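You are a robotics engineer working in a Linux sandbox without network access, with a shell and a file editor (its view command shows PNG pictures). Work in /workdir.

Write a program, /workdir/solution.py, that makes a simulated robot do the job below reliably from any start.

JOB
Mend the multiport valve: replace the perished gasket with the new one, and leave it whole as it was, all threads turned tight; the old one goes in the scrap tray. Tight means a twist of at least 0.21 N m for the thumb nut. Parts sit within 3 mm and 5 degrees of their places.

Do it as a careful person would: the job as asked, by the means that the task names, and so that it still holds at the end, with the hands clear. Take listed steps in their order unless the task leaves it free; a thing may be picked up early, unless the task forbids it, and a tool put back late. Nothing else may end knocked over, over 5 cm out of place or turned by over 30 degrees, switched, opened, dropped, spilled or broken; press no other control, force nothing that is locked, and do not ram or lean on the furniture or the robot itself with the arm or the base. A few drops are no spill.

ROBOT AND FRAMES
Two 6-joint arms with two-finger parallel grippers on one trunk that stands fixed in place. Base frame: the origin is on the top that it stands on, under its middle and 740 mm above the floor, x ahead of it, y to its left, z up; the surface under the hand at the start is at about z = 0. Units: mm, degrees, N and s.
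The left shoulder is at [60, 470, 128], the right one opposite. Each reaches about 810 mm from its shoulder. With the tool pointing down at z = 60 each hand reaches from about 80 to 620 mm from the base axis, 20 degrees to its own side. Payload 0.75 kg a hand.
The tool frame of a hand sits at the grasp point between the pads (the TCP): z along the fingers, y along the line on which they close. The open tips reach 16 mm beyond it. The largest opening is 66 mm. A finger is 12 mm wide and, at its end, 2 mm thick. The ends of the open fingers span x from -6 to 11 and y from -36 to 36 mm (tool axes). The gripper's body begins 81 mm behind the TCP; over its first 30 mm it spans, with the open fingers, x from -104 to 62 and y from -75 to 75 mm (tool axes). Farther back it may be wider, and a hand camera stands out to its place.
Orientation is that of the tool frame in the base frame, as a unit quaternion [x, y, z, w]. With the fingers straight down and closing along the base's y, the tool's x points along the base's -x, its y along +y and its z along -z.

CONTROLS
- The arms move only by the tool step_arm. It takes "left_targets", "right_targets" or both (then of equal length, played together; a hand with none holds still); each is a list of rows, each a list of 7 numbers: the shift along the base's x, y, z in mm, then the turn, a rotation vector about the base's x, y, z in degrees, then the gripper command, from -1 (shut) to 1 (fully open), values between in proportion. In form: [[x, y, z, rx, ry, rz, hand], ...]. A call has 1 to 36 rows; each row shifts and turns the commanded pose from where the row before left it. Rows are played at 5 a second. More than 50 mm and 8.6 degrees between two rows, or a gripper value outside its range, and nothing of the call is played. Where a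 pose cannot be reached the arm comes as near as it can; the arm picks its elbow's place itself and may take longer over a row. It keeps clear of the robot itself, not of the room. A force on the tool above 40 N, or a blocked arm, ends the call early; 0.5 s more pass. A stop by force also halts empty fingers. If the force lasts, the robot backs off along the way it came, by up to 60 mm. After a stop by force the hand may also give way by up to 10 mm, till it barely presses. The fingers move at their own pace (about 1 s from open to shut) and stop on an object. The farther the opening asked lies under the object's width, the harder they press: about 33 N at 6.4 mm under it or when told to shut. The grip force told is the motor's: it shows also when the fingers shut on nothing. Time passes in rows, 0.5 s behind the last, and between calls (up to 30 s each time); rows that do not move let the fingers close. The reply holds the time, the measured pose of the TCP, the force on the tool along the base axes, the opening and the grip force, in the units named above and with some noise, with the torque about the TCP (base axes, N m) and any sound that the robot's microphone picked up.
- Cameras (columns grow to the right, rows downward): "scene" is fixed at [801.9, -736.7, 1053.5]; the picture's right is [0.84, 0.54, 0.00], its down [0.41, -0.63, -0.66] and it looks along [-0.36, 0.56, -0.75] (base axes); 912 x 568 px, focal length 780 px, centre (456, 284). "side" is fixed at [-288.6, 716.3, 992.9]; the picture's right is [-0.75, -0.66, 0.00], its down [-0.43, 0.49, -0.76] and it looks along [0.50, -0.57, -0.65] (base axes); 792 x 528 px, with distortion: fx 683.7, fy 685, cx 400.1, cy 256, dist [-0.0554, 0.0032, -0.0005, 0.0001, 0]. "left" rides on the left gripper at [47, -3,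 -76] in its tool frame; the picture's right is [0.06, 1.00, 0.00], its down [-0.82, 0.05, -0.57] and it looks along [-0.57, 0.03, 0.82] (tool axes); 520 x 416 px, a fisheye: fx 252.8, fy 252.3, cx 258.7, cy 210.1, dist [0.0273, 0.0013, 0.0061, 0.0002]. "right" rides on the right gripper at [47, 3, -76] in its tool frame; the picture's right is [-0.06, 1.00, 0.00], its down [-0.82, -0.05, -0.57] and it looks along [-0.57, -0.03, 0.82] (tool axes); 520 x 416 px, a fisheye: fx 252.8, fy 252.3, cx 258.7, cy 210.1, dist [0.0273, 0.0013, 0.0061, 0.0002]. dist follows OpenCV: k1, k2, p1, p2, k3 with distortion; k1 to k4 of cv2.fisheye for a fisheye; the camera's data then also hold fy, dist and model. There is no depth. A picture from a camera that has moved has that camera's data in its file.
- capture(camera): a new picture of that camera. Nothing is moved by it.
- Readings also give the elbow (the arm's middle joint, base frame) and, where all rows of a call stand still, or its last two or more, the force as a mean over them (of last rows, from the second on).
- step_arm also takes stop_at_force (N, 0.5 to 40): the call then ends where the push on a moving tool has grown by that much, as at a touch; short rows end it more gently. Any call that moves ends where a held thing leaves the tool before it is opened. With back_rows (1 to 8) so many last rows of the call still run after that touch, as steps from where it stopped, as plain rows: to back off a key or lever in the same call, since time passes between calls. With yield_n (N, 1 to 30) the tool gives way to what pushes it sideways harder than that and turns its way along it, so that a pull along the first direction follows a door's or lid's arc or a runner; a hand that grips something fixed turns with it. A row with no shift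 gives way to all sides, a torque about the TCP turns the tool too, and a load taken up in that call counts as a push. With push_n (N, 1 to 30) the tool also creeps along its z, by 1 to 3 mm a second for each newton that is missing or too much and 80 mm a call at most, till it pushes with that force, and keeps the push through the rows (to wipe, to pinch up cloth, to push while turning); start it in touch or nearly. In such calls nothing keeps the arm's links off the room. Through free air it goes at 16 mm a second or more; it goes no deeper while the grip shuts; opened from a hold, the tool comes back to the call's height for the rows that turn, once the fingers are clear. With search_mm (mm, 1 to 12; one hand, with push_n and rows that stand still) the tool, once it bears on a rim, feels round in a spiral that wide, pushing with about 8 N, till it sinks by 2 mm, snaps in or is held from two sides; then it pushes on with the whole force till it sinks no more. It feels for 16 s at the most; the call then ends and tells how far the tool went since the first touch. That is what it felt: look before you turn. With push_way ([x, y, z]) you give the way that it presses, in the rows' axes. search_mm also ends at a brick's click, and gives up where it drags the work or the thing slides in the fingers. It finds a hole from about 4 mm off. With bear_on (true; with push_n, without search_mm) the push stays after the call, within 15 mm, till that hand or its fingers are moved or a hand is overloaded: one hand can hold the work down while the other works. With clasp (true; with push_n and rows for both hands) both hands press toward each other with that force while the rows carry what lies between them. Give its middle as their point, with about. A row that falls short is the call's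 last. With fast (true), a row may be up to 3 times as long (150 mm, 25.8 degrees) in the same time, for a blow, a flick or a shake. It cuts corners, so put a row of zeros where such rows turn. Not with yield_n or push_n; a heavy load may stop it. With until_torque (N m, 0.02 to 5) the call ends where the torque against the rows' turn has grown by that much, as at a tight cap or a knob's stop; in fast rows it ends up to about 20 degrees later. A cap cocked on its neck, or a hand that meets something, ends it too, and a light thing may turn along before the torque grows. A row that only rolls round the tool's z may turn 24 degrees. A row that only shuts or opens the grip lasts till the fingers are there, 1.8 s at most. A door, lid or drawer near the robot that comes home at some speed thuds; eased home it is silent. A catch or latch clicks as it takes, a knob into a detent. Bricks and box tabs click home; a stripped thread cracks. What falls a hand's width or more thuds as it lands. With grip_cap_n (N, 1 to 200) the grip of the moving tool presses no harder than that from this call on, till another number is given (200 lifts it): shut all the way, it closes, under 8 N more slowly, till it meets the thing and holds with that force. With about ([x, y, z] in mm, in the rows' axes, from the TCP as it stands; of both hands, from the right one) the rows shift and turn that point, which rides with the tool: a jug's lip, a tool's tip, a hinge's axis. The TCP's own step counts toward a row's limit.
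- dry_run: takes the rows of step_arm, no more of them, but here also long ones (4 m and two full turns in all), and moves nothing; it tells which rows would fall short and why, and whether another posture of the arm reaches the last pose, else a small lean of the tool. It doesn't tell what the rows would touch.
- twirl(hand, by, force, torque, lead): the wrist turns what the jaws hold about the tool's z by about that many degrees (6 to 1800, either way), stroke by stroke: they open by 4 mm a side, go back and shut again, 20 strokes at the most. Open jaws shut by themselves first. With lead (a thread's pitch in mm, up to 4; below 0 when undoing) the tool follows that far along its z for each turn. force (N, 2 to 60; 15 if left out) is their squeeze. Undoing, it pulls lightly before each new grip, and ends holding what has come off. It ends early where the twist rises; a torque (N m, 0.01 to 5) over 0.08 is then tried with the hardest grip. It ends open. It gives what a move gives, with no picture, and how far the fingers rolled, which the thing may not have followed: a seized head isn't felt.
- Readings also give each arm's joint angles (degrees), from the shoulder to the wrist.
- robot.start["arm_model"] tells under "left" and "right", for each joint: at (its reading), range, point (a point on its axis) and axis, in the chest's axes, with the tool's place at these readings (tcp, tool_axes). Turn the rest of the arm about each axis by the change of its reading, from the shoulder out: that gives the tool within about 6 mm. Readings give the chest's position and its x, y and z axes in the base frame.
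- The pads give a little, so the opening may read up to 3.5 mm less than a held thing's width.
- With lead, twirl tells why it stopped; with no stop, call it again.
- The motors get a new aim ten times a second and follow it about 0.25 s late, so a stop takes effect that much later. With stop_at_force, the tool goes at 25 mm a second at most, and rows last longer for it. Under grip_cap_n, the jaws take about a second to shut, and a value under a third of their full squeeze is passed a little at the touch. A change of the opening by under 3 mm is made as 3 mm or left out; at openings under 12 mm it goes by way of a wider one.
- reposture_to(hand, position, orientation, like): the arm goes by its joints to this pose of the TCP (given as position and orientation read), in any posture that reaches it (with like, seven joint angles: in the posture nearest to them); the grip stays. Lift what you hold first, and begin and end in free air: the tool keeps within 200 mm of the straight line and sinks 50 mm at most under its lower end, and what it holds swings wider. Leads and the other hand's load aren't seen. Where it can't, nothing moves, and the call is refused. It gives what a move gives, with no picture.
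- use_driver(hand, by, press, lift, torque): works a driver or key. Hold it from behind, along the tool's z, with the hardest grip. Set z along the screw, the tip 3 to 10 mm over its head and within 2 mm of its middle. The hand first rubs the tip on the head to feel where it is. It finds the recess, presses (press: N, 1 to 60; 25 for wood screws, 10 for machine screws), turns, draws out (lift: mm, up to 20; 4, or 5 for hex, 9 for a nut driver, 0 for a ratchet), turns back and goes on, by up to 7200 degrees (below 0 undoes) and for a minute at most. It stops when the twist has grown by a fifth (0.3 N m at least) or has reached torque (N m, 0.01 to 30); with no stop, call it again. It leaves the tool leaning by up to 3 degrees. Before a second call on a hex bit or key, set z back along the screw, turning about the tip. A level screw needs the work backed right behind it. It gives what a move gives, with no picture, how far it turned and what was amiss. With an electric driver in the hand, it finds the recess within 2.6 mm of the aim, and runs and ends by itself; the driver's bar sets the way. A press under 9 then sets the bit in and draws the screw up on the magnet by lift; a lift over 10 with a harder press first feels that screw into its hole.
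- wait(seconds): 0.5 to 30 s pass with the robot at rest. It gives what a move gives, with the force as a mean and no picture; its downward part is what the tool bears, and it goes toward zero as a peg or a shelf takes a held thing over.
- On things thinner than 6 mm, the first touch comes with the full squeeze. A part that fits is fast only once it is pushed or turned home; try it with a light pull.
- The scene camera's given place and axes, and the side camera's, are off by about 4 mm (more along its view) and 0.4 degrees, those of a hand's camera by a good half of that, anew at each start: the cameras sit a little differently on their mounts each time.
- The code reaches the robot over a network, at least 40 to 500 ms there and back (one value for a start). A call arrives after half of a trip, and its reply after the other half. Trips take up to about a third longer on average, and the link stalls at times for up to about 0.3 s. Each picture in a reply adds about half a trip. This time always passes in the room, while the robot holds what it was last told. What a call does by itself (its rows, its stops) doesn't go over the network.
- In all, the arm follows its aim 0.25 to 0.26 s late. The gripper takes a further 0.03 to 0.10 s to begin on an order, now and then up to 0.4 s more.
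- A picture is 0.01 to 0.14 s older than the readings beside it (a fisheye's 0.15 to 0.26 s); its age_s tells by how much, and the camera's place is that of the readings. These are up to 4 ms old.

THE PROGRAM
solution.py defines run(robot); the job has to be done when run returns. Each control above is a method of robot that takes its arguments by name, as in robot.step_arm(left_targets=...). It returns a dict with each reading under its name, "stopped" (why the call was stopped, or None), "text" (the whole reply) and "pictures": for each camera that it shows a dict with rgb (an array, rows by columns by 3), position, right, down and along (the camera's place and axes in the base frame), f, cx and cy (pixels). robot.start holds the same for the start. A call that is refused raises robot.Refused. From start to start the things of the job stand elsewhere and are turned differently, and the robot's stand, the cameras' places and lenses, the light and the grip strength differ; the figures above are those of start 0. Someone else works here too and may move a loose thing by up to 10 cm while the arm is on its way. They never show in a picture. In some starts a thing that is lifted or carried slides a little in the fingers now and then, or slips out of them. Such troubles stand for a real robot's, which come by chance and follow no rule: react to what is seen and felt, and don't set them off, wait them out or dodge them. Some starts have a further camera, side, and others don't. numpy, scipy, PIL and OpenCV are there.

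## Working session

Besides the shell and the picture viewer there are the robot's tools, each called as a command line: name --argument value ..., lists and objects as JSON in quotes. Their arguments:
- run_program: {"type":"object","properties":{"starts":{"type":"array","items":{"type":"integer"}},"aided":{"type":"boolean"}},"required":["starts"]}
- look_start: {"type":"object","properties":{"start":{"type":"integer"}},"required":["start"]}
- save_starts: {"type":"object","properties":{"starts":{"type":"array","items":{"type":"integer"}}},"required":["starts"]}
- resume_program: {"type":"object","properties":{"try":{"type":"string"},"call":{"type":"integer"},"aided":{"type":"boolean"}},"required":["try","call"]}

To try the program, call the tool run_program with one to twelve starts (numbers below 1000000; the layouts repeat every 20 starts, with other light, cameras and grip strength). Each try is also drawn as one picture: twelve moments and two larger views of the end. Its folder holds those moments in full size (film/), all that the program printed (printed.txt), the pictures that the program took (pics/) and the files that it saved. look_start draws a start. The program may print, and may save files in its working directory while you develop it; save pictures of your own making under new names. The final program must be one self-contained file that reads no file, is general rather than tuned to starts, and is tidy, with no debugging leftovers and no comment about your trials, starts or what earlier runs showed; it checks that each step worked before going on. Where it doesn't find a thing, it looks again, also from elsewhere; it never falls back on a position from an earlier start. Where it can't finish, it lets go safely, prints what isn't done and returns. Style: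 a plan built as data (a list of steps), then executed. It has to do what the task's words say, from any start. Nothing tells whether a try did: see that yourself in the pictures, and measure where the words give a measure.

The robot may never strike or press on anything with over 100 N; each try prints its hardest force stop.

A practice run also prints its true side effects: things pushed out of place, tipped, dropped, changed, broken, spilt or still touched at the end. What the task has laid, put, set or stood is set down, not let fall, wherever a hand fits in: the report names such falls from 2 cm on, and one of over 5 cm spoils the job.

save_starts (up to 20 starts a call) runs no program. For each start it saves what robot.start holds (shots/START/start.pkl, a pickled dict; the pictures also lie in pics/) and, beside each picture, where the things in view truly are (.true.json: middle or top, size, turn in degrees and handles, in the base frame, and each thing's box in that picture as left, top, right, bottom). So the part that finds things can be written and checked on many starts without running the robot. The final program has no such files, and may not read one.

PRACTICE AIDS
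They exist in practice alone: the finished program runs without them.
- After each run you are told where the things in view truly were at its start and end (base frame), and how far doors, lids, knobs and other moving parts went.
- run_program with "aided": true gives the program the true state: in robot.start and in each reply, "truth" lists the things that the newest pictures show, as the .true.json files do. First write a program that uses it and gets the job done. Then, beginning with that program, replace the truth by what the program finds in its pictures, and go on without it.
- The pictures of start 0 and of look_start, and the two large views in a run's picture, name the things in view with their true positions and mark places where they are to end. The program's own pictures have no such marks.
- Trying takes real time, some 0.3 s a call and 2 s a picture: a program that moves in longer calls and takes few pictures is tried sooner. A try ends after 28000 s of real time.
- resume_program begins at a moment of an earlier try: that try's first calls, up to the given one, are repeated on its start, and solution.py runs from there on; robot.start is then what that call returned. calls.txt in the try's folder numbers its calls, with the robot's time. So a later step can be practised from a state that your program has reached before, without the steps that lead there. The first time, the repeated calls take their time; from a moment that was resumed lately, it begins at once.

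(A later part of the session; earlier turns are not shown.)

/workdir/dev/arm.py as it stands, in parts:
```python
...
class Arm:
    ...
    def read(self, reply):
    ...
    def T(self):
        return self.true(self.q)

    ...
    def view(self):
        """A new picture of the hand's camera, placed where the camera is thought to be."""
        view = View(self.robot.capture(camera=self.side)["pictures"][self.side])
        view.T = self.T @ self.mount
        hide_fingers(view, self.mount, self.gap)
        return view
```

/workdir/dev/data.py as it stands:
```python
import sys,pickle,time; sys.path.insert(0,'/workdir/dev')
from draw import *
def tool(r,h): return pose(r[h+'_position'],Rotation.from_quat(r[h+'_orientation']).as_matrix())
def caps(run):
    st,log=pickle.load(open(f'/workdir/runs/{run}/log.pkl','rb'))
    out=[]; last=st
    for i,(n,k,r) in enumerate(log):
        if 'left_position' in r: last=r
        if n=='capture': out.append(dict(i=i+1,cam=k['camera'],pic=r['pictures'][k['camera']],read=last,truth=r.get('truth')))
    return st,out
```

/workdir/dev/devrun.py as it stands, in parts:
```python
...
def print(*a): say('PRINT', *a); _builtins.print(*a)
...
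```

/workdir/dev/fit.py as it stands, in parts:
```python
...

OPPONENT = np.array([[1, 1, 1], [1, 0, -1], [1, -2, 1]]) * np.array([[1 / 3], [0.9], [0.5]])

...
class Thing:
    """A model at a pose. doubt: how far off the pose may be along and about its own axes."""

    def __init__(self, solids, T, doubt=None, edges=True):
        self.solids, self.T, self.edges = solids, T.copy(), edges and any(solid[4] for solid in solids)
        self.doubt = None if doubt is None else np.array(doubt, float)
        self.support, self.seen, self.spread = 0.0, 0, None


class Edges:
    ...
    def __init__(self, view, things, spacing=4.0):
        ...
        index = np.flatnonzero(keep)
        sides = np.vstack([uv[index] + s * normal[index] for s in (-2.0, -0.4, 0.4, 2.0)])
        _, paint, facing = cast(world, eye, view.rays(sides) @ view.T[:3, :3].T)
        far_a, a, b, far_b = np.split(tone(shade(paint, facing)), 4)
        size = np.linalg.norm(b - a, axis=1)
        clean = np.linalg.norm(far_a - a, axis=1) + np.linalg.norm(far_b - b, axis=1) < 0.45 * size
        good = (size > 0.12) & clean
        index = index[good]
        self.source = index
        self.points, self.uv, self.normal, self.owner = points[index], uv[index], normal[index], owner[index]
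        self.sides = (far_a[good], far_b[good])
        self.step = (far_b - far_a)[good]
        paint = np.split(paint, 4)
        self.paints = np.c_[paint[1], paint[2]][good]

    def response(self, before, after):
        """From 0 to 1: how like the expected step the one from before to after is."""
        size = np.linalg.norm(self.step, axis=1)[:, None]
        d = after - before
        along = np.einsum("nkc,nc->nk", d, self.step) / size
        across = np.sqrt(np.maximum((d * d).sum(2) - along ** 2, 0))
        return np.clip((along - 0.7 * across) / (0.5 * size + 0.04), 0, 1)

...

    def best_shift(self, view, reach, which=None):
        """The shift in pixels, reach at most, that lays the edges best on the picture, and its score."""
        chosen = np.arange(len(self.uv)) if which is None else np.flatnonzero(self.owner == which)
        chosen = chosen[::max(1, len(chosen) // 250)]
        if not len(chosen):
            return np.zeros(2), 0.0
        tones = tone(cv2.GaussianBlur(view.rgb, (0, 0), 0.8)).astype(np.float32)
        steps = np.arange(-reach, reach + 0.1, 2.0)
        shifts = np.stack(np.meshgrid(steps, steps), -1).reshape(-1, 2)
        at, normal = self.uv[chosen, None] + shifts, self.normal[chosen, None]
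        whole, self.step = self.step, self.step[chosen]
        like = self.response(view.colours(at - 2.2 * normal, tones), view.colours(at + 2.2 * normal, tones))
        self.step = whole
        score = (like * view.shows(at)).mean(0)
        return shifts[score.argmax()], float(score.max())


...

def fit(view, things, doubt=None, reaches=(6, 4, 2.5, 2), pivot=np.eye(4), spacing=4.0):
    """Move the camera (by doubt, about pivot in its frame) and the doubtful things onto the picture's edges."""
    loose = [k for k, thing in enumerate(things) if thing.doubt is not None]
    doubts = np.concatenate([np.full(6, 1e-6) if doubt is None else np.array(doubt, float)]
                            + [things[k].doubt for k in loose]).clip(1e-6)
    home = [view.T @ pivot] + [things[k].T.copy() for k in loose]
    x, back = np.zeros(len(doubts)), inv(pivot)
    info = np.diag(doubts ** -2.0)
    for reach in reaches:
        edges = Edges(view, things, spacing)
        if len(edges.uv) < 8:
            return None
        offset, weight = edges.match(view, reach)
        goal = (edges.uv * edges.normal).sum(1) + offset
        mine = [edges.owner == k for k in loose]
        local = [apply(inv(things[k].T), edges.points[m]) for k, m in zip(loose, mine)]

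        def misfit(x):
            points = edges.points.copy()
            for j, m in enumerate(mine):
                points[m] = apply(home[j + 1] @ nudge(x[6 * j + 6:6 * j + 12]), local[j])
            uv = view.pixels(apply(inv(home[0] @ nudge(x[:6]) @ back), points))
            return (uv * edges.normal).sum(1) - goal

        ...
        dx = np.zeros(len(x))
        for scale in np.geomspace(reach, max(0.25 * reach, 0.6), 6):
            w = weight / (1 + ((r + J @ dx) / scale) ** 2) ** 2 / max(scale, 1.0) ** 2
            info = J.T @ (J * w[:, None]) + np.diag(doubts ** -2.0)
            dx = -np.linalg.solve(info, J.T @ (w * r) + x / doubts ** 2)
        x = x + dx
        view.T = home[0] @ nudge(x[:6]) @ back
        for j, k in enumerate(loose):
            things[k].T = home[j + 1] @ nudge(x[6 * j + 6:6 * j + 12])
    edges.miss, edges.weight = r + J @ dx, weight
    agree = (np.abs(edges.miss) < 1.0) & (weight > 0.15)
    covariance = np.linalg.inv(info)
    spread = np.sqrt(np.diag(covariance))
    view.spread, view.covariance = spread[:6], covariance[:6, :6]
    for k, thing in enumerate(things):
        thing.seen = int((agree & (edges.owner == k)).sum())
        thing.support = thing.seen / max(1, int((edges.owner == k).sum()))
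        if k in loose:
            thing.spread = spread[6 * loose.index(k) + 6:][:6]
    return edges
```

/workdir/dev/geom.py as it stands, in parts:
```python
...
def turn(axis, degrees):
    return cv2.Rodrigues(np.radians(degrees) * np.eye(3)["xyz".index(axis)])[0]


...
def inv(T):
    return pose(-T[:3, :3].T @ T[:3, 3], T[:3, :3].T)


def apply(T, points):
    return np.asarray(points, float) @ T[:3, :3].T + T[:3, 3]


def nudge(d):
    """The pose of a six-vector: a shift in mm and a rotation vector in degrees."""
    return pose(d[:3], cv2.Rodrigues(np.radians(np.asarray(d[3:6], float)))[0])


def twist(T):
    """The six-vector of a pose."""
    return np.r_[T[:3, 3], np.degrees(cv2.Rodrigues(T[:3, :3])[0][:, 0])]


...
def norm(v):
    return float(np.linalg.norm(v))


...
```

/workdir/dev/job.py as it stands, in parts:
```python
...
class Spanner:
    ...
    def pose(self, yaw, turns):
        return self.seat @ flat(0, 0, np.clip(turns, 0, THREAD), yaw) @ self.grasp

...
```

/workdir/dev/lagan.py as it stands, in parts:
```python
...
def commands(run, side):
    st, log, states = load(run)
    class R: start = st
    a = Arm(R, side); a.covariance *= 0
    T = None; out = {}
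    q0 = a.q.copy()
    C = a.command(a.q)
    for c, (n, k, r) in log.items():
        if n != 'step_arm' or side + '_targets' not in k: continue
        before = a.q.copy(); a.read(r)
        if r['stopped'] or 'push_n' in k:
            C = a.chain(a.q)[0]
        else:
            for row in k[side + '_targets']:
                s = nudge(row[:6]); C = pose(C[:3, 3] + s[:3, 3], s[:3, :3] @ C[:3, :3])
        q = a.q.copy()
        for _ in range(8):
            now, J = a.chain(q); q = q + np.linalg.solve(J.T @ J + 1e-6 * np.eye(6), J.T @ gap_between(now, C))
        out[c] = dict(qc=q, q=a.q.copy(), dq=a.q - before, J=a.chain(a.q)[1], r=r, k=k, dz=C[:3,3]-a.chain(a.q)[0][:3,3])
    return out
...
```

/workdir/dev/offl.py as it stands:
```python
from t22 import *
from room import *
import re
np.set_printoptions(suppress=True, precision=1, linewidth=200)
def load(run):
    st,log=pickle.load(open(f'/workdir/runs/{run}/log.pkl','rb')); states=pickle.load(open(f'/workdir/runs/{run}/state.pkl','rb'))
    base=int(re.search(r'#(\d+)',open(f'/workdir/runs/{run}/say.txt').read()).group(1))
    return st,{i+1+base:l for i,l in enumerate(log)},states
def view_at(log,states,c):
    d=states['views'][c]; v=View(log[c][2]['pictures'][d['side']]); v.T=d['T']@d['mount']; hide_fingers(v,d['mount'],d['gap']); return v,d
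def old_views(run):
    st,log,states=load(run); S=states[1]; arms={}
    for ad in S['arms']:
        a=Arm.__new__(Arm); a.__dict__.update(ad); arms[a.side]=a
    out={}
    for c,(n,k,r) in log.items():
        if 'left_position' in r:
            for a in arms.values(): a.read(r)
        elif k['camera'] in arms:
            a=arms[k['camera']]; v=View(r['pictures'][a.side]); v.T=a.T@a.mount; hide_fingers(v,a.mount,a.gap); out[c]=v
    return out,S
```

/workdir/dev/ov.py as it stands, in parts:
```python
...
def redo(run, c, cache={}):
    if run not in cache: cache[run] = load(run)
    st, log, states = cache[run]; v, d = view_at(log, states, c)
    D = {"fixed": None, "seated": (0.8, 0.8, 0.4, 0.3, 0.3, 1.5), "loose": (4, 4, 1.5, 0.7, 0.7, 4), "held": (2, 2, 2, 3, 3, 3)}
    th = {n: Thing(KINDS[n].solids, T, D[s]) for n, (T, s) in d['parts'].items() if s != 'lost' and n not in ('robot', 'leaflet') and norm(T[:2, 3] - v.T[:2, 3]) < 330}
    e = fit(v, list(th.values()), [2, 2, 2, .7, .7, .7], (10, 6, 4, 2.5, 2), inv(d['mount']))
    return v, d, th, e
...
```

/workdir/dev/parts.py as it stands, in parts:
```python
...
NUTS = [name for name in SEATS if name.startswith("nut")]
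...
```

View /workdir/pics/v.png

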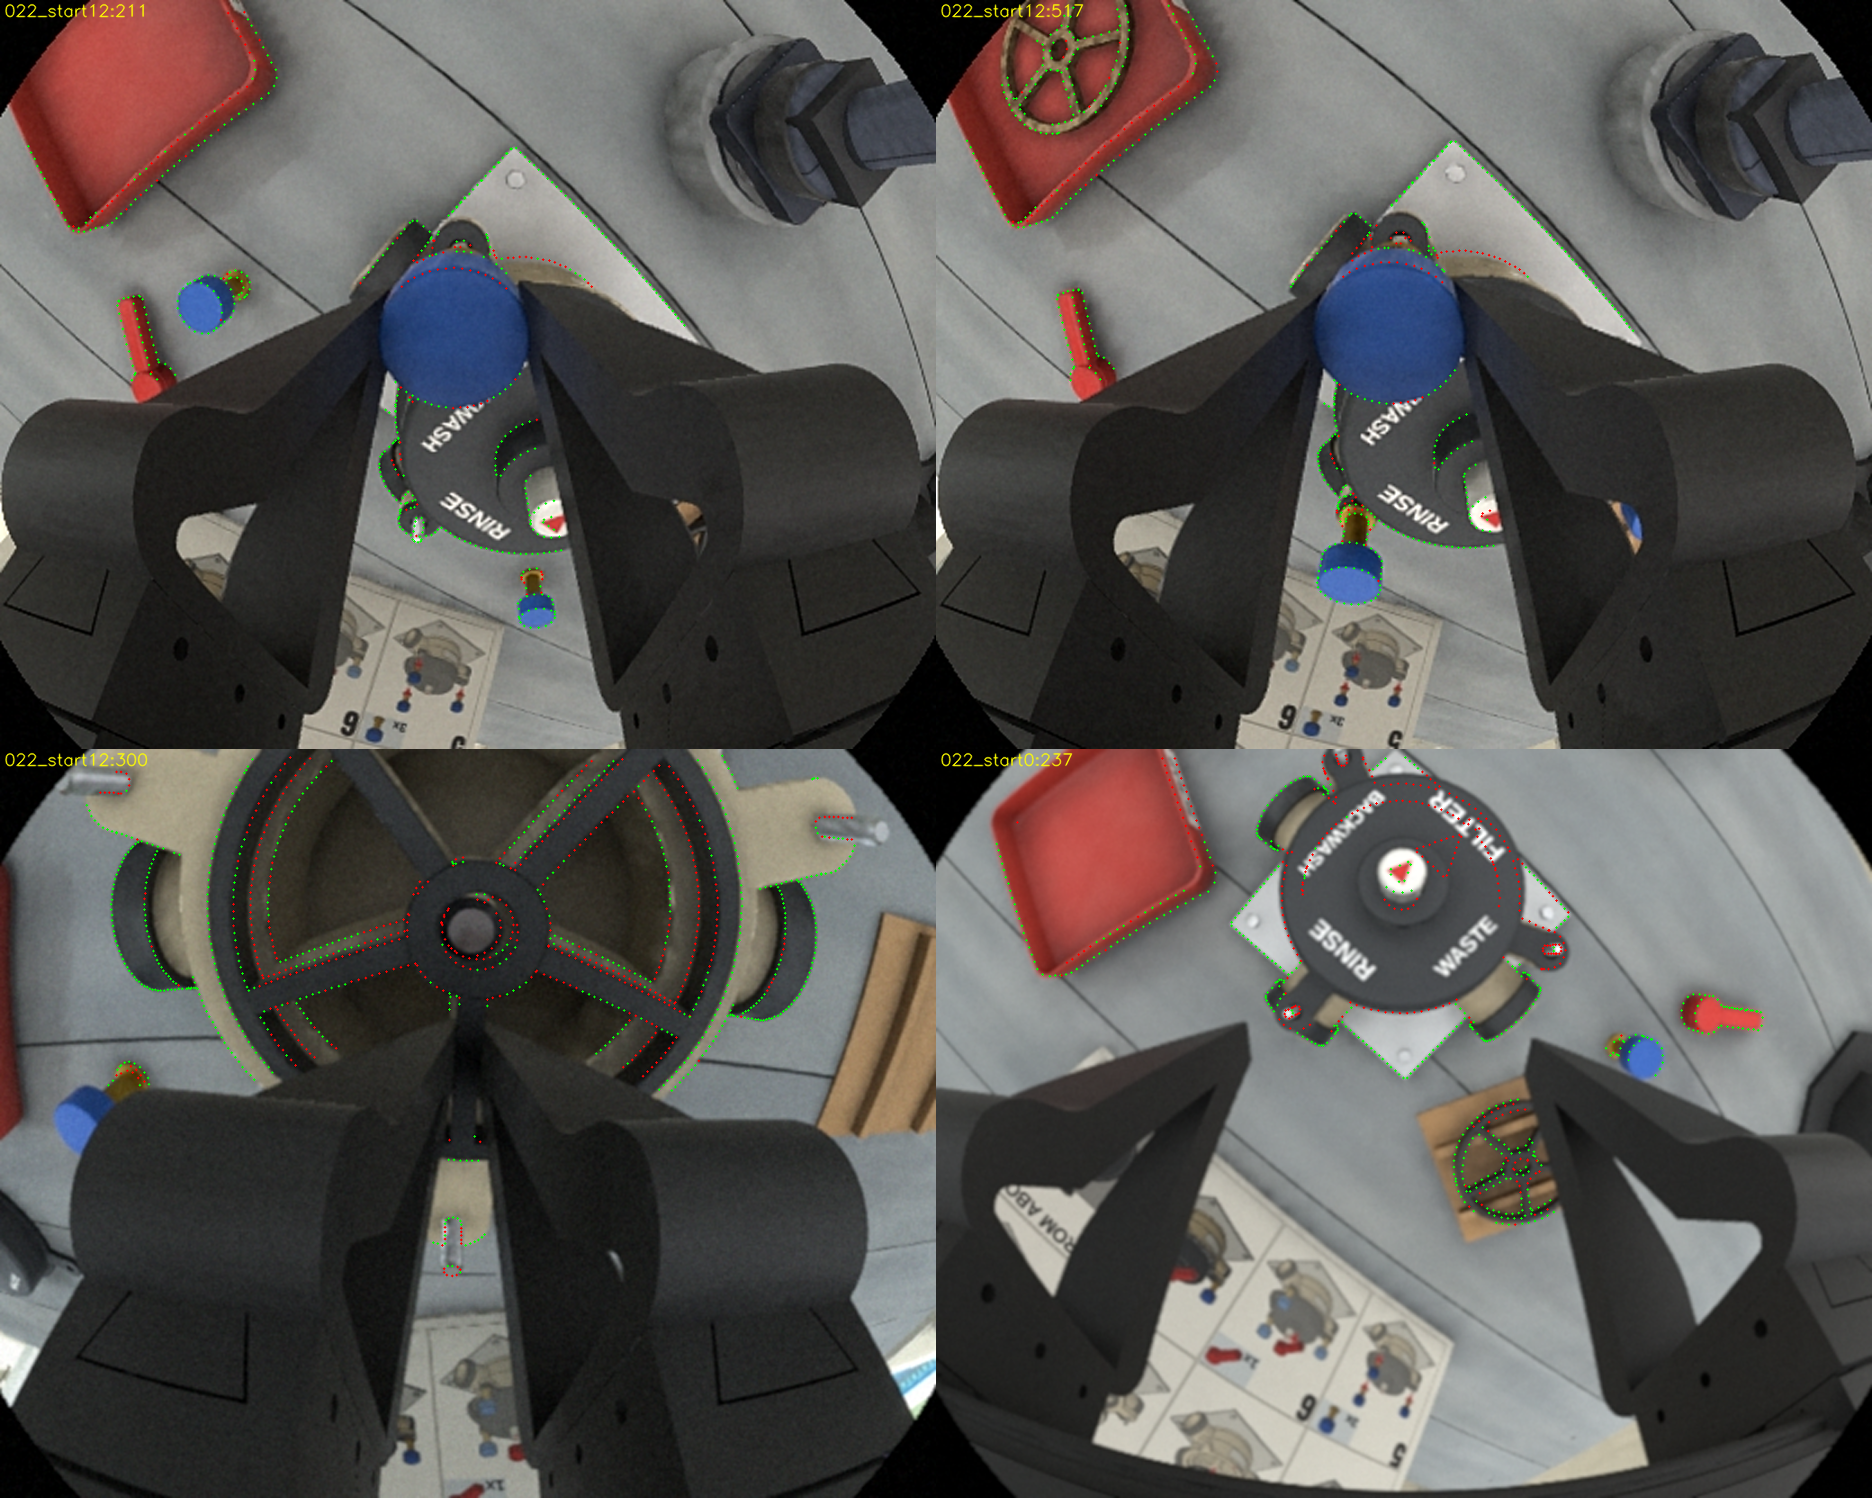

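```bash
cd /workdir/dev && cp fit.py fit_old.py && python3 - <<'E'
s=open('fit.py').read()
a=s.index("    def best_shift(");b=s.index("def fit(view")
s=s[:a].rstrip()+"\n\n\n"+s[b:]
s=s.replace("""        self.source = index
""","").replace("""        self.sides = (far_a[good], far_b[good])
""","").replace("""        self.paints = np.c_[paint[1], paint[2]][good]
""","""        self.creases = (paint[1] == paint[2])[good]  # here the light decides which side is the brighter
""")
s=s.replace("""        along = np.einsum("nkc,nc->nk", d, self.step) / size
""","""        along = np.einsum("nkc,nc->nk", d, self.step) / size
        along = np.where(self.creases[:, None], np.maximum(along, -CREASE * along), along)
""")
s=s.replace("""    covariance = np.linalg.inv(info)
    spread = np.sqrt(np.diag(covariance))
    view.spread, view.covariance = spread[:6], covariance[:6, :6]
    for k, thing in enumerate(things):
        thing.seen = int((agree & (edges.owner == k)).sum())
        thing.support = thing.seen / max(1, int((edges.owner == k).sum()))
        if k in loose:
            thing.spread = spread[6 * loose.index(k) + 6:][:6]
""","""    contrast = np.minimum(np.linalg.norm(edges.step, axis=1) / 0.6, 1) ** 2
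    view.covariance = np.linalg.inv(info)[:6, :6]
    for k, thing in enumerate(things):
        mine = edges.owner == k
        thing.due, thing.seen = contrast[mine].sum(), int(agree[mine].sum())
        thing.support = contrast[mine & agree].sum() / max(thing.due, 1.0)
""").replace("self.support, self.seen, self.spread = 0.0, 0, None","self.due, self.seen, self.support = 0.0, 0, 0.0  # edge points that should show, that do, and the share")
s=s.replace("OPPONENT =","CREASE = 0.0\nOPPONENT =",1)
open('fit.py','w').write(s)
E
cat > t31.py <<'E'
import sys, fit as F
from ov import *
F.CREASE = float(sys.argv[1])
TRUE = {'lever': ('selector lever', (-26, 0, 10)), 'cover': ('valve cover', (18, 0, 25)), 'rotor': ('valve rotor', (0, 0, 33)),
        'old gasket': ('perished gasket', (0, 0, 4)), 'new gasket': ('new gasket', (0, 0, 4)), **{n: ('thumb nut', (0, 0, 23)) for n in NUTS}}
from collections import defaultdict
S = defaultdict(list); rng = np.random.default_rng(0)
for run in ['022_start12', '022_start1', '022_start0']:
    st, log, states = load(run)
    for c, d in states['views'].items():
        if not d['load'] or c > 640: continue
        n = d['load']; v, d, th, e = redo(run, c); t = th[n]; k = n.split()[0] if 'nut' in n else n
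        # a slide of 3 mm and 4 deg
        T0 = t.T.copy(); hold = inv(d['T']) @ T0; a = rng.uniform(0, 6.28)
        sl = pose((3 * np.cos(a), 0, 3 * np.sin(a) + 6.5), turn('y', rng.choice([-4, 4]))) @ pose((0, 0, -6.5))
        keep = d['parts'][n]; d['parts'][n] = (d['T'] @ sl @ hold, 'held')
        v2, _, th2, _ = redo(run, c); d['parts'][n] = keep
        S[k].append((t.support, t.seen, th2[n].support, norm(twist(inv(T0) @ th2[n].T)[:3]), norm(twist(inv(T0) @ th2[n].T)[3:])))
np.set_printoptions(precision=2)
for k, x in S.items():
    x = np.array(x); print(k, len(x), 'support min/med', np.percentile(x[:, 0], [0, 50]), 'seen', np.percentile(x[:, 1], [0, 50]), '| slid: support', np.percentile(x[:, 2], [0, 50]), 'mm', np.percentile(x[:, 3], [50, 90, 100]), 'deg', np.percentile(x[:, 4], [50, 90, 100]))
E
(python3 t31.py 0 > /tmp/a0 & python3 t31.py 0.8 > /tmp/a1; wait); cat /tmp/a0; echo; cat /tmp/a1
```

```text
lever 12 support min/med [0.7  0.89] seen [75. 83.] | slid: support [0.72 0.89] mm [0.52 0.89 1.81] deg [0.92 2.   2.45]
nut 28 support min/med [0.57 0.86] seen [23.  40.5] | slid: support [0.46 0.8 ] mm [1.89 3.76 4.65] deg [2.69 5.53 5.79]
cover 8 support min/med [0.84 0.89] seen [211.  235.5] | slid: support [0.84 0.9 ] mm [1.16 2.8  3.23] deg [0.26 1.31 3.17]
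rotor 7 support min/med [0.81 0.83] seen [143. 172.] | slid: support [0.81 0.83] mm [0.87 2.77 3.17] deg [0.22 0.81 0.85]
old gasket 3 support min/med [0.72 0.73] seen [467. 471.] | slid: support [0.72 0.73] mm [1.38 1.59 1.64] deg [0.29 0.37 0.38]
new gasket 7 support min/med [0.47 0.58] seen [236. 317.] | slid: support [0.48 0.58] mm [0.04 1.03 2.47] deg [0.07 0.29 0.52]

lever 12 support min/med [0.71 0.9 ] seen [76.  82.5] | slid: support [0.73 0.9 ] mm [0.69 0.92 1.79] deg [1.08 2.02 2.49]
nut 28 support min/med [0.6  0.87] seen [23. 41.] | slid: support [0.52 0.81] mm [1.83 3.66 4.52] deg [2.78 5.25 5.67]
cover 8 support min/med [0.84 0.9 ] seen [223.  241.5] | slid: support [0.85 0.91] mm [1.17 2.81 3.23] deg [0.25 1.29 3.13]
rotor 7 support min/med [0.86 0.86] seen [147. 184.] | slid: support [0.86 0.87] mm [0.9  2.76 3.16] deg [0.25 0.71 0.78]
old gasket 3 support min/med [0.72 0.72] seen [467. 471.] | slid: support [0.72 0.72] mm [1.39 1.52 1.55] deg [0.3  0.37 0.39]
new gasket 7 support min/med [0.47 0.62] seen [297. 372.] | slid: support [0.46 0.63] mm [0.04 1.39 2.65] deg [0.08 0.45 0.79]
```

```bash
cd /workdir/dev && python3 - <<'E'
s=open('fit.py').read()
s=s.replace("CREASE = 0.0\n","").replace("""        along = np.where(self.creases[:, None], np.maximum(along, -CREASE * along), along)
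""","").replace("""        paint = np.split(paint, 4)
        self.creases = (paint[1] == paint[2])[good]  # here the light decides which side is the brighter
""","")
s=s.replace('''    """A model at a pose. doubt: how far off the pose may be along and about its own axes."""

    def __init__(self, solids, T, doubt=None, edges=True):
        self.solids, self.T, self.edges = solids, T.copy(), edges and any(solid[4] for solid in solids)
''','''    """A model at a pose. doubt: how far off the pose may be, along and about the axes of a pivot in its frame."""

    def __init__(self, solids, T, doubt=None, edges=True, pivot=np.eye(4)):
        self.solids, self.T, self.pivot = solids, T.copy(), pivot
        self.edges = edges and any(solid[4] for solid in solids)
''')
s=s.replace("[things[k].T.copy() for k in loose]","[things[k].T @ things[k].pivot for k in loose]")
s=s.replace("local = [apply(inv(things[k].T), edges.points[m])","local = [apply(inv(things[k].T @ things[k].pivot), edges.points[m])")
s=s.replace("things[k].T = home[j + 1] @ nudge(x[6 * j + 6:6 * j + 12])","things[k].T = home[j + 1] @ nudge(x[6 * j + 6:6 * j + 12]) @ inv(things[k].pivot)")
open('fit.py','w').write(s)
E
sed -n '/^def fit/,$p' fit.py | head -30; sed -n '/step 1 /,$p' ../runs/022_start3/say.txt | cut -c1-180 | head -8; tail -5 ../runs/022_start12/printed.txt; sed -n '/step 2 /,/step 4 /p' ../runs/022_start0/say.txt | cut -c1-170 | head -60
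```

```text
def fit(view, things, doubt=None, reaches=(6, 4, 2.5, 2), pivot=np.eye(4), spacing=4.0):
    """Move the camera (by doubt, about pivot in its frame) and the doubtful things onto the picture's edges."""
    loose = [k for k, thing in enumerate(things) if thing.doubt is not None]
    doubts = np.concatenate([np.full(6, 1e-6) if doubt is None else np.array(doubt, float)]
                            + [things[k].doubt for k in loose]).clip(1e-6)
    home = [view.T @ pivot] + [things[k].T @ things[k].pivot for k in loose]
    x, back = np.zeros(len(doubts)), inv(pivot)
    info = np.diag(doubts ** -2.0)
    for reach in reaches:
        edges = Edges(view, things, spacing)
        if len(edges.uv) < 8:
            return None
        offset, weight = edges.match(view, reach)
        goal = (edges.uv * edges.normal).sum(1) + offset
        mine = [edges.owner == k for k in loose]
        local = [apply(inv(things[k].T @ things[k].pivot), edges.points[m]) for k, m in zip(loose, mine)]

        def misfit(x):
            points = edges.points.copy()
            for j, m in enumerate(mine):
                points[m] = apply(home[j + 1] @ nudge(x[6 * j + 6:6 * j + 12]), local[j])
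            uv = view.pixels(apply(inv(home[0] @ nudge(x[:6]) @ back), points))
            return (uv * edges.normal).sum(1) - goal

        r = misfit(x)
        J = np.zeros((len(r), len(x)))
        for i in np.flatnonzero(doubts > 1e-5):
            J[:, i] = (misfit(x + 0.01 * np.eye(len(x))[i]) - r) / 0.01
        dx = np.zeros(len(x))
        for scale in np.geomspace(reach, max(0.25 * reach, 0.6), 6):
==== step 1 park ('lever',) #30 t=63 real 45 cpu 12
#32 t=69 look right arm [ 0.3  0.1 -0.1  0.  -0.  -0. ] lever:106/0.94 cover:130/0.83 new gasket:16/0.76 nut 1:74/0.96 nut 2:74/0.96 nut 3:65/0.96 tray:17/0.46 body:154/0.91
       lever moved [-0.4 -0.4  0.2 -0.1  0.   0.1] at [243.7   3.5 129.2] y0 t0.2 true [214, 0, 139] y0 t0 err [3.7 3.5 0.2]
#38 t=78 took lever right T [245.7   3.7 145.9] head 20 lean 1 q [70. 30. 62.  1. 86. 49.] gap 28.20
  #39 t=79.8 step_arm ['heard: pop'] 
#41 t=82 look right arm [-0.2  0.  -0.   0.  -0.  -0. ] lever:85/0.74 cover:112/0.87 rotor:8/1.00 nut 1:27/1.00 nut 2:74/0.95 nut 3:66/0.97 tray:20/0.43 body:138/0.88
       lever moved [ 0.3 -0.6 -0.2 -0.1  0.3  0.5] at [244.5   3.1 169.4] y0 t0.2 true [215, 0, 180] y0 t0 err [ 3.6  3.  -0.5]
PRINT park lever: the lever cannot be taken to its place as it is held
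fit_in lever: the lever does not sit in its place
fit_in lever: the lever does not sit in its place
fit_in lever: the lever does not sit in its place
fit_in lever: the lever does not sit in its place
Not done from step 21
==== step 2 unscrew ('nut 1',) #51 t=116 real 71 cpu 14
#53 t=121 look left arm [-0.2 -0.  -0.1  0.  -0.  -0. ] cover:149/0.74 rotor:48/0.84 nut 1:78/0.88 nut 3:59/0.82 tray:64/0.97 body:94/0.80
       nut 1 moved [-0.1  0.5  0.1  0.2 -0.2 -0.1] at [377.1   1.8  81.1] y0 t0.3 true [374, 0, 104] y0 t0 err [3.  1.7 0.1]
#57 t=130    swing open yaw 140 turns 0.00 tq 0.00 off [-1.4 -0.4  5.8 -0.4 -0.2  0. ] gap 42.30 F [13.3, -18.6, 3.3] 
#59 t=140    swing shut yaw 470 turns 0.92 tq -0.05 off [-0.4  0.2  5.2 -0.3 -0.7 -0. ] gap 26.90 F [13.4, -18.4, 3.8] 
#60 t=148    swing open yaw 140 turns 0.92 tq -0.00 off [ 1.3  0.4 -0.8 -0.2  0.1  0. ] gap 42.00 F [3.9, -5.4, -0.1] 
#62 t=158    swing shut yaw 469 turns 1.83 tq -0.08 off [-0.3 -0.4 -1.9  0.3 -0.4  0. ] gap 27.30 F [-2.5, 3.2, 0.3] 
#63 t=166    swing open yaw 140 turns 1.83 tq -0.01 off [-0.7  1.9  0.6  0.2 -0.   0. ] gap 42.30 F [10.5, -14.7, 1.6] 
#65 t=176    swing shut yaw 470 turns 2.75 tq -0.07 off [-0.9  1.3  0.2  0.4 -0.1  0. ] gap 27.30 F [13.8, -18.7, 6.3] 
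#66 t=184    swing open yaw 140 turns 2.75 tq 0.03 off [ 0.3 -0.1 -1.5  0.1 -0.   0. ] gap 42.30 F [11.4, -15.5, 2.8] 
#68 t=194    swing shut yaw 470 turns 3.66 tq -0.02 off [-0.  -0.6 -0.8  0.2 -0.1  0. ] gap 27.60 F [11.1, -17.3, 5.4] 
#69 t=201    swing open yaw 140 turns 3.66 tq 0.01 off [-0.7 -0.2 -0.7  0.1  0.   0. ] gap 41.60 F [9.2, -13.4, 2.2] 
#71 t=211    swing shut yaw 469 turns 4.58 tq -0.00 off [-0.4  0.6 -0.5  0.7  0.   0. ] gap 27.60 F [5.7, -8.5, 0.0] 
#72 t=218    swing open yaw 140 turns 4.58 tq 0.04 off [-0.  -1.4  0.4  0.1 -0.1 -0. ] gap 42.30 F [-1.1, 1.6, -4.3] 
#73 t=226    swing shut yaw 470 turns 5.49 tq -0.06 off [ 0.1 -1.2 -1.8  0.2 -0.8 -0. ] gap 27.30 F [9.5, -13.5, 3.6] 
#74 t=234    swing open yaw 140 turns 5.49 tq 0.03 off [-0.8 -0.2 -6.   0.4  0.3  0. ] gap 42.30 F [-0.8, 0.3, -4.0] 
#75 t=242    swing shut yaw 466 turns 6.40 tq -0.04 off [-0.3 -0.3 -6.3  1.   0.2  0. ] gap 26.90 F [-3.3, 2.5, 0.2] 
#77 t=247    swing open yaw 305 turns 6.40 tq -0.03 off [-0.6 -0.8  3.2 -0.8 -0.9 -0. ] gap 42.00 F [7.9, -10.4, 2.5] 
==== step 3 park ('nut 1',) #79 t=251 real 151 cpu 16
#82 t=261 look right arm [-0.8  0.3  0.1 -0.  -0.   0. ] cover:166/0.71 rotor:41/0.85 nut 1:39/0.81 nut 2:33/0.75 tray:112/0.88 body:130/0.83
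       nut 1 moved [-0.2  0.7  0.9 -0.1 -0.1  0. ] at [376.9   2.   87.9] y0 t0.0 true [374, 0, 110] y143 t0 err [2.9 2.  0.9]
#88 t=270 took nut 1 right T [377.6  -2.6 135.1] head -75 lean 8 q [ 55.  42.  44.   4.  88. 129.] gap 27.30
#93 t=277 look right arm [-0.  -0.1 -0.2  0.   0.   0. ] cover:171/0.71 rotor:41/0.85 nut 1:41/0.82 nut 2:30/0.77 tray:119/0.89 body:126/0.86
       nut 1 moved [ 0.7  0.6 -2.5 -0.1 -0.1  0.1] at [377.    1.6  88.5] y-0 t0.3 true [374, 0, 110] y145 t0 err [3.  1.8 1.5]
PRINT park nut 1: nut 1 is still on its thread
#98 t=289 look left arm [-0.2 -0.1 -0.1  0.  -0.  -0. ] cover:164/0.81 rotor:46/0.84 nut 1:82/0.93 nut 3:63/0.84 tray:63/0.97 body:105/0.80
       nut 1 moved [ 0.2  0.3 -1.2  0.4 -0.1 -0. ] at [377.3   1.9  87.3] y-0 t0.1 true [374, 0, 110] y145 t0 err [3.2 1.9 0.3]
#104 t=302    swing open yaw 140 turns 5.20 tq 0.03 off [  1.6   1.9 -13.4   0.6   0.    0. ] gap 42.00 F [2.9, -3.7, 3.0] 
#106 t=311    swing shut yaw 469 turns 6.11 tq -0.04 off [ -0.7   0.1 -11.3   0.6   1.4  -0. ] gap 27.30 F [0.1, -2.1, 14.8] 
#107 t=319    swing open yaw 140 turns 6.11 tq -0.03 off [-1.2 -1.6 -2.1  0.1 -0.2 -0. ] gap 42.30 F [-2.1, 3.7, -0.5] 
#108 t=323    swing shut yaw 242 turns 6.40 tq 0.01 off [-0.7  0.3 -0.9  0.8  0.1 -0. ] gap 27.30 F [3.8, -4.7, 15.8] 
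#110 t=327    swing open yaw 305 turns 6.40 tq -0.02 off [-0.9  1.1 18.6 -0.5 -0.9 -0. ] gap 42.00 F [10.9, -14.4, 2.9] 
#114 t=336 look left arm [-0.2  0.2  0.1 -0.  -0.1  0. ] cover:114/0.80 rotor:35/0.81 new gasket:211/0.78 nut 1:34/0.77 nut 2:3/1.00 nut 3:1/1.00 tray:142/0.78 body:88/0.
       nut 1 moved [ 1.1 -0.6  0.9 -0.  -0.4  0. ] at [378.2   0.6  87.9] y0 t0.1 true [374, 0, 110] y-138 t0 err [4.1 0.7 0.9]
#120 t=345 took nut 1 left T [373.6   0.4 133.1] head -180 lean 8 q [  57.   42.   44.   -3.   90. -125.] gap 27.30
#123 t=349 look left arm [-0.1 -0.1  0.1  0.  -0.1  0. ] cover:85/0.93 rotor:36/0.82 new gasket:213/0.77 nut 1:27/0.53 tray:141/0.80 body:91/0.82
       nut 1 moved [-0.5 -0.1 -0.4  0.2  1.  -0. ] at [377.4   1.1 127.3] y0 t1.0 true [374, 0, 150] y-138 t0 err [3.7 1.  0.3]
#125 t=355 look left arm [0. 0. 0. 0. 0. 0.] lever:86/0.85 new gasket:213/0.85 nut 1:37/0.71 body:27/0.57
       nut 1 moved [-0.3  0.1 -0.8  0.1 -0.  -0.1] at [247.6 261.6  38.6] y135 t0.7 true [245, 261, 62] y-4 t0 err [ 2.7  0.6 -0.4]
#127 t=358    sink 2.5 [0.1 0.8 2.2] F [6.2, -5.9, -2.6]
#128 t=360    sink 0.0 [ 0.1  1.  -0.3] F [-1.3, 1.7, 6.2]
#129 t=361    sink -2.5 [ 0.9  0.  -0.3] F [-4.7, 6.2, 13.0]
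#130 t=362    sink -5.0 [ 1.3 -0.3 -0.4] F [-0.1, -0.4, 22.0]
#134 t=367 look left arm [ 0.1  0.  -0.   0.   0.  -0. ] lever:78/0.78 new gasket:279/0.83 nut 1:45/0.85 body:61/0.69
       nut 1 moved [-0.2  0.   0.  -0.3  0.4 -0.1] at [248.6 261.3  -0.3] y135 t0.5 true [246, 261, 23] y-4 t0 err [ 2.4  0.4 -0.3]
==== step 4 unscrew ('nut 2',) #134 t=367 real 212 cpu 20
```

```bash
cd /workdir/dev && sed -i 's/    C = a.command(a.q)/    C = pose((*a.chain(a.q)[0][:2, 3], 300)) @ DOWN; print("start", a.chain(a.q)[0][:3, 3], gap_between(a.command(a.q), C))/' lagan.py && python3 lagan.py 022_start0 left 52 112 | cut -c1-150; python3 lagan.py 022_start12 right 404 428 | cut -c1-150
```

```text
start [311.92 166.62 292.7 ] [ 1.02 -1.23 -0.38  0.26  0.26  0.16]
52 17 lag [ 0.05  1.62 -2.11  0.1   1.17] dq [-13.69  44.45 -88.17   5.81  36.  ] q [40. 42.] cmd-pos [ 0.9 -2.9  9.6] F [-9.9, 13.6, -5.0] 42.3
54 8 lag [ 0.26 -0.36 -0.98 -0.28  0.7 ] dq [ 0.16 -0.64  9.58  0.02 -8.59] q [39. 51.] cmd-pos [-0.1 -2.7 22.8] F [11.5, -15.1, 2.0] 42.3
55 4 lag [-0.11  2.45 -3.63 -0.13  2.01] dq [  0.04  10.06 -20.38  -0.12  17.59] q [49. 31.] cmd-pos [ 3.1 -1.6  8.3] F [-9.8, 14.9, -4.0] 42.3
56 3 lag [-0.14  2.08 -3.01  0.14  1.58] dq [-0.06  0.94 -0.93  0.01  0.6 ] q [50. 30.] cmd-pos [ 2.5 -1.9  8.8] F [-9.7, 14.1, -4.7] 42.3
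57 13 lag [-0.03 -0.71 -0.67  0.19  0.17] dq [-0.14  0.01  1.01 -0.02 -0.89] q [50. 31.] cmd-pos [ 0.8 -1.8 24.2] F [13.3, -18.6, 3.3] 42.3
58 36 lag [-0.12  0.6  -2.34  0.23  1.08] dq [-0.1   1.01 -2.2   0.7   1.6 ] q [51. 29.] cmd-pos [ 2.  -2.  19.8] F [2.1, -4.3, -0.1] 26.9
59 8 lag [-0.06 -0.72 -0.21 -0.18 -0.04] dq [ 0.04 -0.52  0.99 -0.18 -0.7 ] q [50. 30.] cmd-pos [ 1.8 -0.5 21.8] F [13.4, -18.4, 3.8] 26.9
60 35 lag [-0.26 -0.73 -0.27  0.38 -0.33] dq [ 0.37 -0.78  0.32 -0.61  0.02] q [50. 30.] cmd-pos [ 2.4 -1.3 22.4] F [3.9, -5.4, -0.1] 42.0
61 36 lag [-0.26  0.88 -1.41  0.47  0.11] dq [-0.46  1.24 -2.79  0.71  1.89] q [51. 27.] cmd-pos [ 3.  -2.6 12.3] F [7.1, -7.5, 9.5] 27.3
62 6 lag [-0.19  0.23 -0.49  0.   -0.16] dq [ 0.03 -1.17  2.27 -0.02 -1.59] q [50. 30.] cmd-pos [ 3.  -1.1 13.9] F [-2.5, 3.2, 0.3] 27.3
63 35 lag [-0.23 -1.53  1.14  0.27 -0.85] dq [ 0.23  0.73 -0.9  -0.39  0.07] q [50. 29.] cmd-pos [ 1.4  0.2 23. ] F [10.5, -14.7, 1.6] 42.3
64 36 lag [-0.33  0.16 -0.58  0.16  0.31] dq [-0.18  0.1  -0.41  0.61  0.59] q [51. 28.] cmd-pos [ 2.9  0.6 15.2] F [-1.5, 2.8, -0.5] 27.3
65 6 lag [-0.3  -0.87  1.1   0.1  -0.32] dq [ 0.07 -0.5   0.92 -0.41 -0.86] q [50. 29.] cmd-pos [ 1.6  2.2 16.6] F [13.8, -18.7, 6.3] 27.3
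66 35 lag [-0.21 -1.31  1.02  0.22 -0.91] dq [ 0.09 -0.49  0.6  -0.2   0.1 ] q [50. 30.] cmd-pos [ 1.6 -0.2 21.4] F [11.4, -15.5, 2.8] 42.3
67 36 lag [-0.26 -0.31  0.46  0.12 -0.52] dq [-0.19  0.47 -0.92  0.31  0.6 ] q [50. 29.] cmd-pos [ 2.5  0.1 14.4] F [6.3, -9.2, 3.4] 27.6
68 2 lag [-0.3  -0.04 -0.13  0.15 -0.07] dq [ 0.09 -0.68  1.28 -0.2  -0.83] q [49. 30.] cmd-pos [ 2.7  0.3 14.8] F [11.1, -17.3, 5.4] 27.6
69 33 lag [-0.15 -1.45  1.27  0.25 -1.03] dq [ 0.03  0.52 -0.97 -0.19  0.53] q [50. 29.] cmd-pos [ 0.9 -0.4 21.4] F [9.2, -13.4, 2.2] 41.6
70 36 lag [-0.25  0.55 -0.91  0.12  0.35] dq [-0.19  0.41 -0.91  0.7   0.58] q [50. 28.] cmd-pos [ 2.7 -0.3 12.9] F [-1.3, 0.0, -0.3] 27.6
71 6 lag [-0.26  0.1  -0.35 -0.06  0.43] dq [ 0.12 -1.01  1.91 -0.33 -1.47] q [49. 30.] cmd-pos [ 2.3  1.5 14.5] F [5.7, -8.5, 0.0] 27.6
72 29 lag [-0.11 -0.71 -0.25  0.16 -0.29] dq [ 0.02 -0.07  0.32 -0.29  0.31] q [49. 31.] cmd-pos [ 1.6 -1.5 21.9] F [-1.1, 1.6, -4.3] 42.3
73 34 lag [-0.15 -0.67  0.28 -0.25 -0.79] dq [-0.24  1.07 -2.64  0.72  1.86] q [50. 28.] cmd-pos [ 3.3 -0.8 18.7] F [9.5, -13.5, 3.6] 27.3
74 35 lag [-0.14 -1.21  0.9   0.19 -1.02] dq [ 0.26 -0.39 -0.09 -0.81 -0.29] q [50. 28.] cmd-pos [ 1.4 -0.9 21. ] F [-0.8, 0.3, -4.0] 42.3
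75 36 lag [-0.25  0.56 -1.12  0.09  0.42] dq [-0.1  -1.08  1.92  0.4  -1.28] q [49. 30.] cmd-pos [ 2.9 -0.4 14. ] F [-3.3, 2.5, 0.2] 26.9
76 1 lag [-0.12 -0.18 -0.38  0.22 -0.14] dq [-0.19 -0.04  0.08  0.4  -0.1 ] q [49. 30.] cmd-pos [ 1.4 -1.3 17.6] F [9.7, -14.1, 5.3] 26.9
77 12 lag [ 0.28  2.54 -5.39 -0.31  3.02] dq [ 0.19  3.61 -5.09 -0.5   3.71] q [52. 25.] cmd-pos [-0.1 -2.5 15.7] F [7.9, -10.4, 2.5] 42.0
78 4 lag [ 0.3  -0.3  -0.74 -0.35  0.48] dq [  0.24 -13.45  24.78  -0.49 -20.31] q [39. 50.] cmd-pos [-0.5 -2.4 21. ] F [10.1, -14.2, 1.7] 42.0
79 9 lag [ 0.25  1.71 -1.96 -0.01  0.96] dq [ 0.04  0.39 -7.88 -0.02  7.07] q [39. 42.] cmd-pos [-0.2 -4.1  7.9] F [-8.4, 13.6, -6.0] 42.0
80 19 lag [ 0.66 -0.18  0.41 -0.31  0.21] dq [-62.49 -63.46  65.99   0.9    5.82] q [-24. 108.] cmd-pos [-2.2 -1.9  2.5] F [6.3, 0.4, 3.8] 42.0
97 19 lag [ 0.17  1.47 -1.59 -0.25  0.57] dq [ 62.54  64.64 -68.39  -0.98  -4.31] q [41. 39.] cmd-pos [ 1.2 -3.1  8.3] F [-9.4, 13.3, -4.6] 42.0
99 7 lag [-0.04 -0.45 -0.48  0.08  0.11] dq [-0.11 -1.34 10.7  -0.   -8.88] q [39. 50.] cmd-pos [ 1.4 -1.9 21.2] F [11.6, -16.1, 2.7] 42.0
100 4 lag [ 0.14  2.41 -3.43 -0.2   1.7 ] dq [ -0.23  10.12 -20.4    0.59  17.29] q [49. 30.] cmd-pos [ 1.4 -3.1  7.6] F [-10.3, 13.7, -5.6] 42.0
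101 4 lag [ 0.36  2.77 -3.81 -0.37  2.24] dq [ 0.15  0.47 -0.51 -0.28  0.01] q [50. 29.] cmd-pos [-0.5 -3.2  5.9] F [3.9, -4.7, 2.9] 42.0
102 4 lag [ 0.41  1.96 -2.61 -0.37  1.22] dq [ 0.    1.12 -1.49 -0.04  1.5 ] q [51. 28.] cmd-pos [-0.6 -3.9  7.6] F [-9.0, 13.7, -3.5] 42.0
103 4 lag [ 0.43  0.2  -2.18 -0.38  1.06] dq [ 0.02 -0.33  1.68  0.01 -1.31] q [51. 29.] cmd-pos [-1.1 -3.5 22.8] F [13.5, -17.4, 2.9] 42.0
104 15 lag [-0.09  0.59 -0.1   0.18 -0.3 ] dq [ 0.13  0.54 -5.07  0.31  3.21] q [51. 24.] cmd-pos [ 1.3 -1.4  8.4] F [2.9, -3.7, 3.0] 42.0
105 36 lag [-0.15  2.84 -0.72  0.39  0.16] dq [ 0.19 -2.71  5.47 -1.3  -3.74] q [48. 30.] cmd-pos [  1.5  -2.1 -10.3] F [-9.2, 11.2, 11.1] 27.3
106 4 lag [-0.16  2.3  -0.26  0.43 -0.04] dq [-0.09  0.51 -0.98  0.2   0.72] q [49. 29.] cmd-pos [ 1.2 -1.6 -7.4] F [0.1, -2.1, 14.8] 27.3
107 33 lag [ 0.27  0.85 -0.18  0.09 -0.51] dq [-0.5   0.99 -0.1   1.    0.41] q [50. 29.] cmd-pos [-0.6 -4.2  6.2] F [-2.1, 3.7, -0.5] 42.3
108 16 lag [ 0.38  1.74 -0.03  0.04 -0.68] dq [ 0.12 -0.82  1.79  0.11 -1.61] q [49. 30.] cmd-pos [-1.3 -5.1 -3.1] F [3.8, -4.7, 15.8] 27.3
109 1 lag [ 0.39  1.02  0.21 -0.41 -0.9 ] dq [-0.32 -0.97  1.83  0.89 -1.39] q [48. 32.] cmd-pos [-0.  -4.4  2.6] F [5.9, -7.4, 13.3] 27.3
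110 9 lag [ 0.48  1.26 -2.88 -0.23  1.71] dq [ 0.31  2.9  -1.71 -0.7   0.99] q [51. 31.] cmd-pos [-1.8 -4.2 16.1] F [10.9, -14.4, 2.9] 42.0
111 4 lag [ 0.35 -0.6  -0.14 -0.42 -0.04] dq [  0.41 -12.12  18.99  -0.69 -15.5 ] q [39. 49.] cmd-pos [-0.9 -2.3 20.7] F [10.9, -14.8, 2.0] 42.3
112 9 lag [ 0.22  1.91 -2.34 -0.49  1.29] dq [-0.24 -0.2  -6.49  0.38  5.8 ] q [39. 43.] cmd-pos [ 1.6 -3.   7.9] F [-9.4, 11.7, -4.2] 42.3
start [ 312.56 -163.97  292.26] [ 1.03  1.25 -0.01 -0.27  0.29 -0.24]
405 4 lag [ 0.12  1.08 -3.53 -0.08  1.39] dq [ 0.05 -0.07 -0.31  0.28  0.48] q [33. 51.] cmd-pos [ 1.9  6.1 21. ] F [2.5, 4.5, -2.4] 42.1
407 7 lag [ 0.1   1.51 -2.56 -0.21  1.1 ] dq [ 0.04 -0.71  8.54 -0.29 -8.26] q [33. 60.] cmd-pos [ 2.7  6.5 12.1] F [6.0, 10.8, 1.6] 42.1
408 21 lag [-0.09  1.83 -2.43 -0.17  0.88] dq [-0.1   0.31 -0.21  0.4   0.19] q [33. 60.] cmd-pos [4.3 6.2 8.5] F [0.8, 2.7, 1.0] 42.1
409 36 lag [-0.18  1.3  -1.95  0.26  0.61] dq [-0.02  0.21 -0.29 -0.31  0.11] q [33. 59.] cmd-pos [ 3.4  5.7 10.8] F [5.3, 12.8, 5.6] 27.3
410 8 lag [-0.08  1.3  -2.24 -0.19  0.59] dq [ 0.1  -0.21  0.38 -0.1  -0.11] q [33. 60.] cmd-pos [ 4.4  6.4 12.3] F [2.2, 6.5, 1.9] 27.3
411 36 lag [ 0.03  1.2  -2.65 -0.07  1.1 ] dq [ 0.03 -0.11 -0.18 -0.09 -0.18] q [33. 60.] cmd-pos [ 2.9  6.6 15.5] F [6.1, 13.9, 2.3] 42.4
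412 5 lag [-0.02  1.04 -2.37 -0.02  0.81] dq [-0.   -0.08  0.17  0.1   0.06] q [33. 60.] cmd-pos [ 3.1  6.5 15.4] F [5.4, 12.6, 1.8] 42.4
413 34 lag [-0.16  1.82 -1.92 -0.18  0.41] dq [-0.    0.21 -0.17 -0.    0.12] q [33. 60.] cmd-pos [4.8 5.8 5.9] F [4.1, 8.1, 9.5] 27.8
414 36 lag [ 0.11  1.41 -2.04 -0.18  0.73] dq [-0.11 -0.07 -0.39 -0.   -0.01] q [33. 59.] cmd-pos [ 2.2  6.  10.3] F [3.7, 8.9, 2.2] 41.6
415 3 lag [ 0.07  1.2  -2.28 -0.1   0.61] dq [-0.02 -0.04  0.66  0.09 -0.11] q [33. 60.] cmd-pos [ 2.9  7.1 13.5] F [4.8, 11.3, 2.6] 41.6
416 36 lag [-0.01  1.73 -1.87 -0.28 -0.15] dq [ 0.01  0.24 -0.15  0.1   0.33] q [33. 60.] cmd-pos [4.7 7.8 6.5] F [0.0, -2.0, 5.4] 27.8
417 36 lag [ 0.12  1.13 -2.04 -0.27  0.69] dq [ 0.1  -0.14 -0.34 -0.2  -0.51] q [33. 59.] cmd-pos [ 2.5  6.  12.9] F [4.3, 6.9, 1.6] 41.6
418 3 lag [ 0.01  0.87 -2.18 -0.1   0.7 ] dq [ 0.01 -0.01  0.6   0.11 -0.29] q [33. 60.] cmd-pos [ 3.1  6.2 16. ] F [5.1, 11.2, 0.1] 41.6
419 36 lag [-0.33  1.32 -2.27  0.25  0.85] dq [ 0.   -0.11  0.29  0.   -0.2 ] q [33. 60.] cmd-pos [ 4.9  5.4 12.4] F [1.7, 7.0, 0.2] 27.5
420 6 lag [-0.17  1.14 -2.16 -0.17  0.79] dq [ 0.02  0.01  0.01 -0.09 -0.09] q [33. 60.] cmd-pos [ 4.7  5.3 13.4] F [2.8, 8.0, 0.4] 27.5
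421 31 lag [ 0.08  1.43 -2.28 -0.1   0.75] dq [-0.13  0.52 -0.04  0.09  0.15] q [33. 60.] cmd-pos [ 2.7  6.9 11.3] F [-0.5, -0.5, -0.8] 41.6
422 36 lag [-0.32  0.63 -2.43  0.39  1.07] dq [ 0.07  0.11 -0.07  0.09  0.02] q [34. 60.] cmd-pos [ 4.2  5.5 19.4] F [1.7, 4.7, -9.3] 27.3
423 8 lag [-0.07  0.44 -2.4  -0.25  1.03] dq [-0.01 -0.23  0.47 -0.   -0.51] q [33. 61.] cmd-pos [ 4.1  5.5 21. ] F [1.8, 4.1, -10.2] 27.3
424 36 lag [ 0.1   1.06 -2.67 -0.2   1.03] dq [ 0.07 -0.38 -0.33 -0.27  0.35] q [33. 60.] cmd-pos [ 2.9  7.1 16.9] F [3.3, 7.8, 0.7] 42.4
425 5 lag [ 0.    0.88 -2.45 -0.21  0.77] dq [-0.01 -0.1   0.27  0.3  -0.03] q [33. 61.] cmd-pos [ 3.8  6.8 17.3] F [6.6, 13.2, 2.0] 42.4
426 34 lag [-0.06  1.99 -2.64 -0.39  0.9 ] dq [-0.14 -0.11  0.4   0.08 -0.4 ] q [33. 61.] cmd-pos [5.2 6.8 8.2] F [4.4, 9.1, 7.8] 27.5
427 29 lag [ 0.01  1.17 -2.69 -0.1   0.83] dq [ 0.13  0.8  -0.11 -0.29  0.19] q [33. 61.] cmd-pos [ 3.8  7.9 15.9] F [-2.4, -3.2, -2.8] 41.6
428 36 lag [ 0.    1.09  0.42 -0.    0.  ] dq [-0.25  0.52 -0.89  0.58  0.5 ] q [34. 60.] cmd-pos [0. 0. 0.] F [0.0, 2.2, 1.5] 27.5
```

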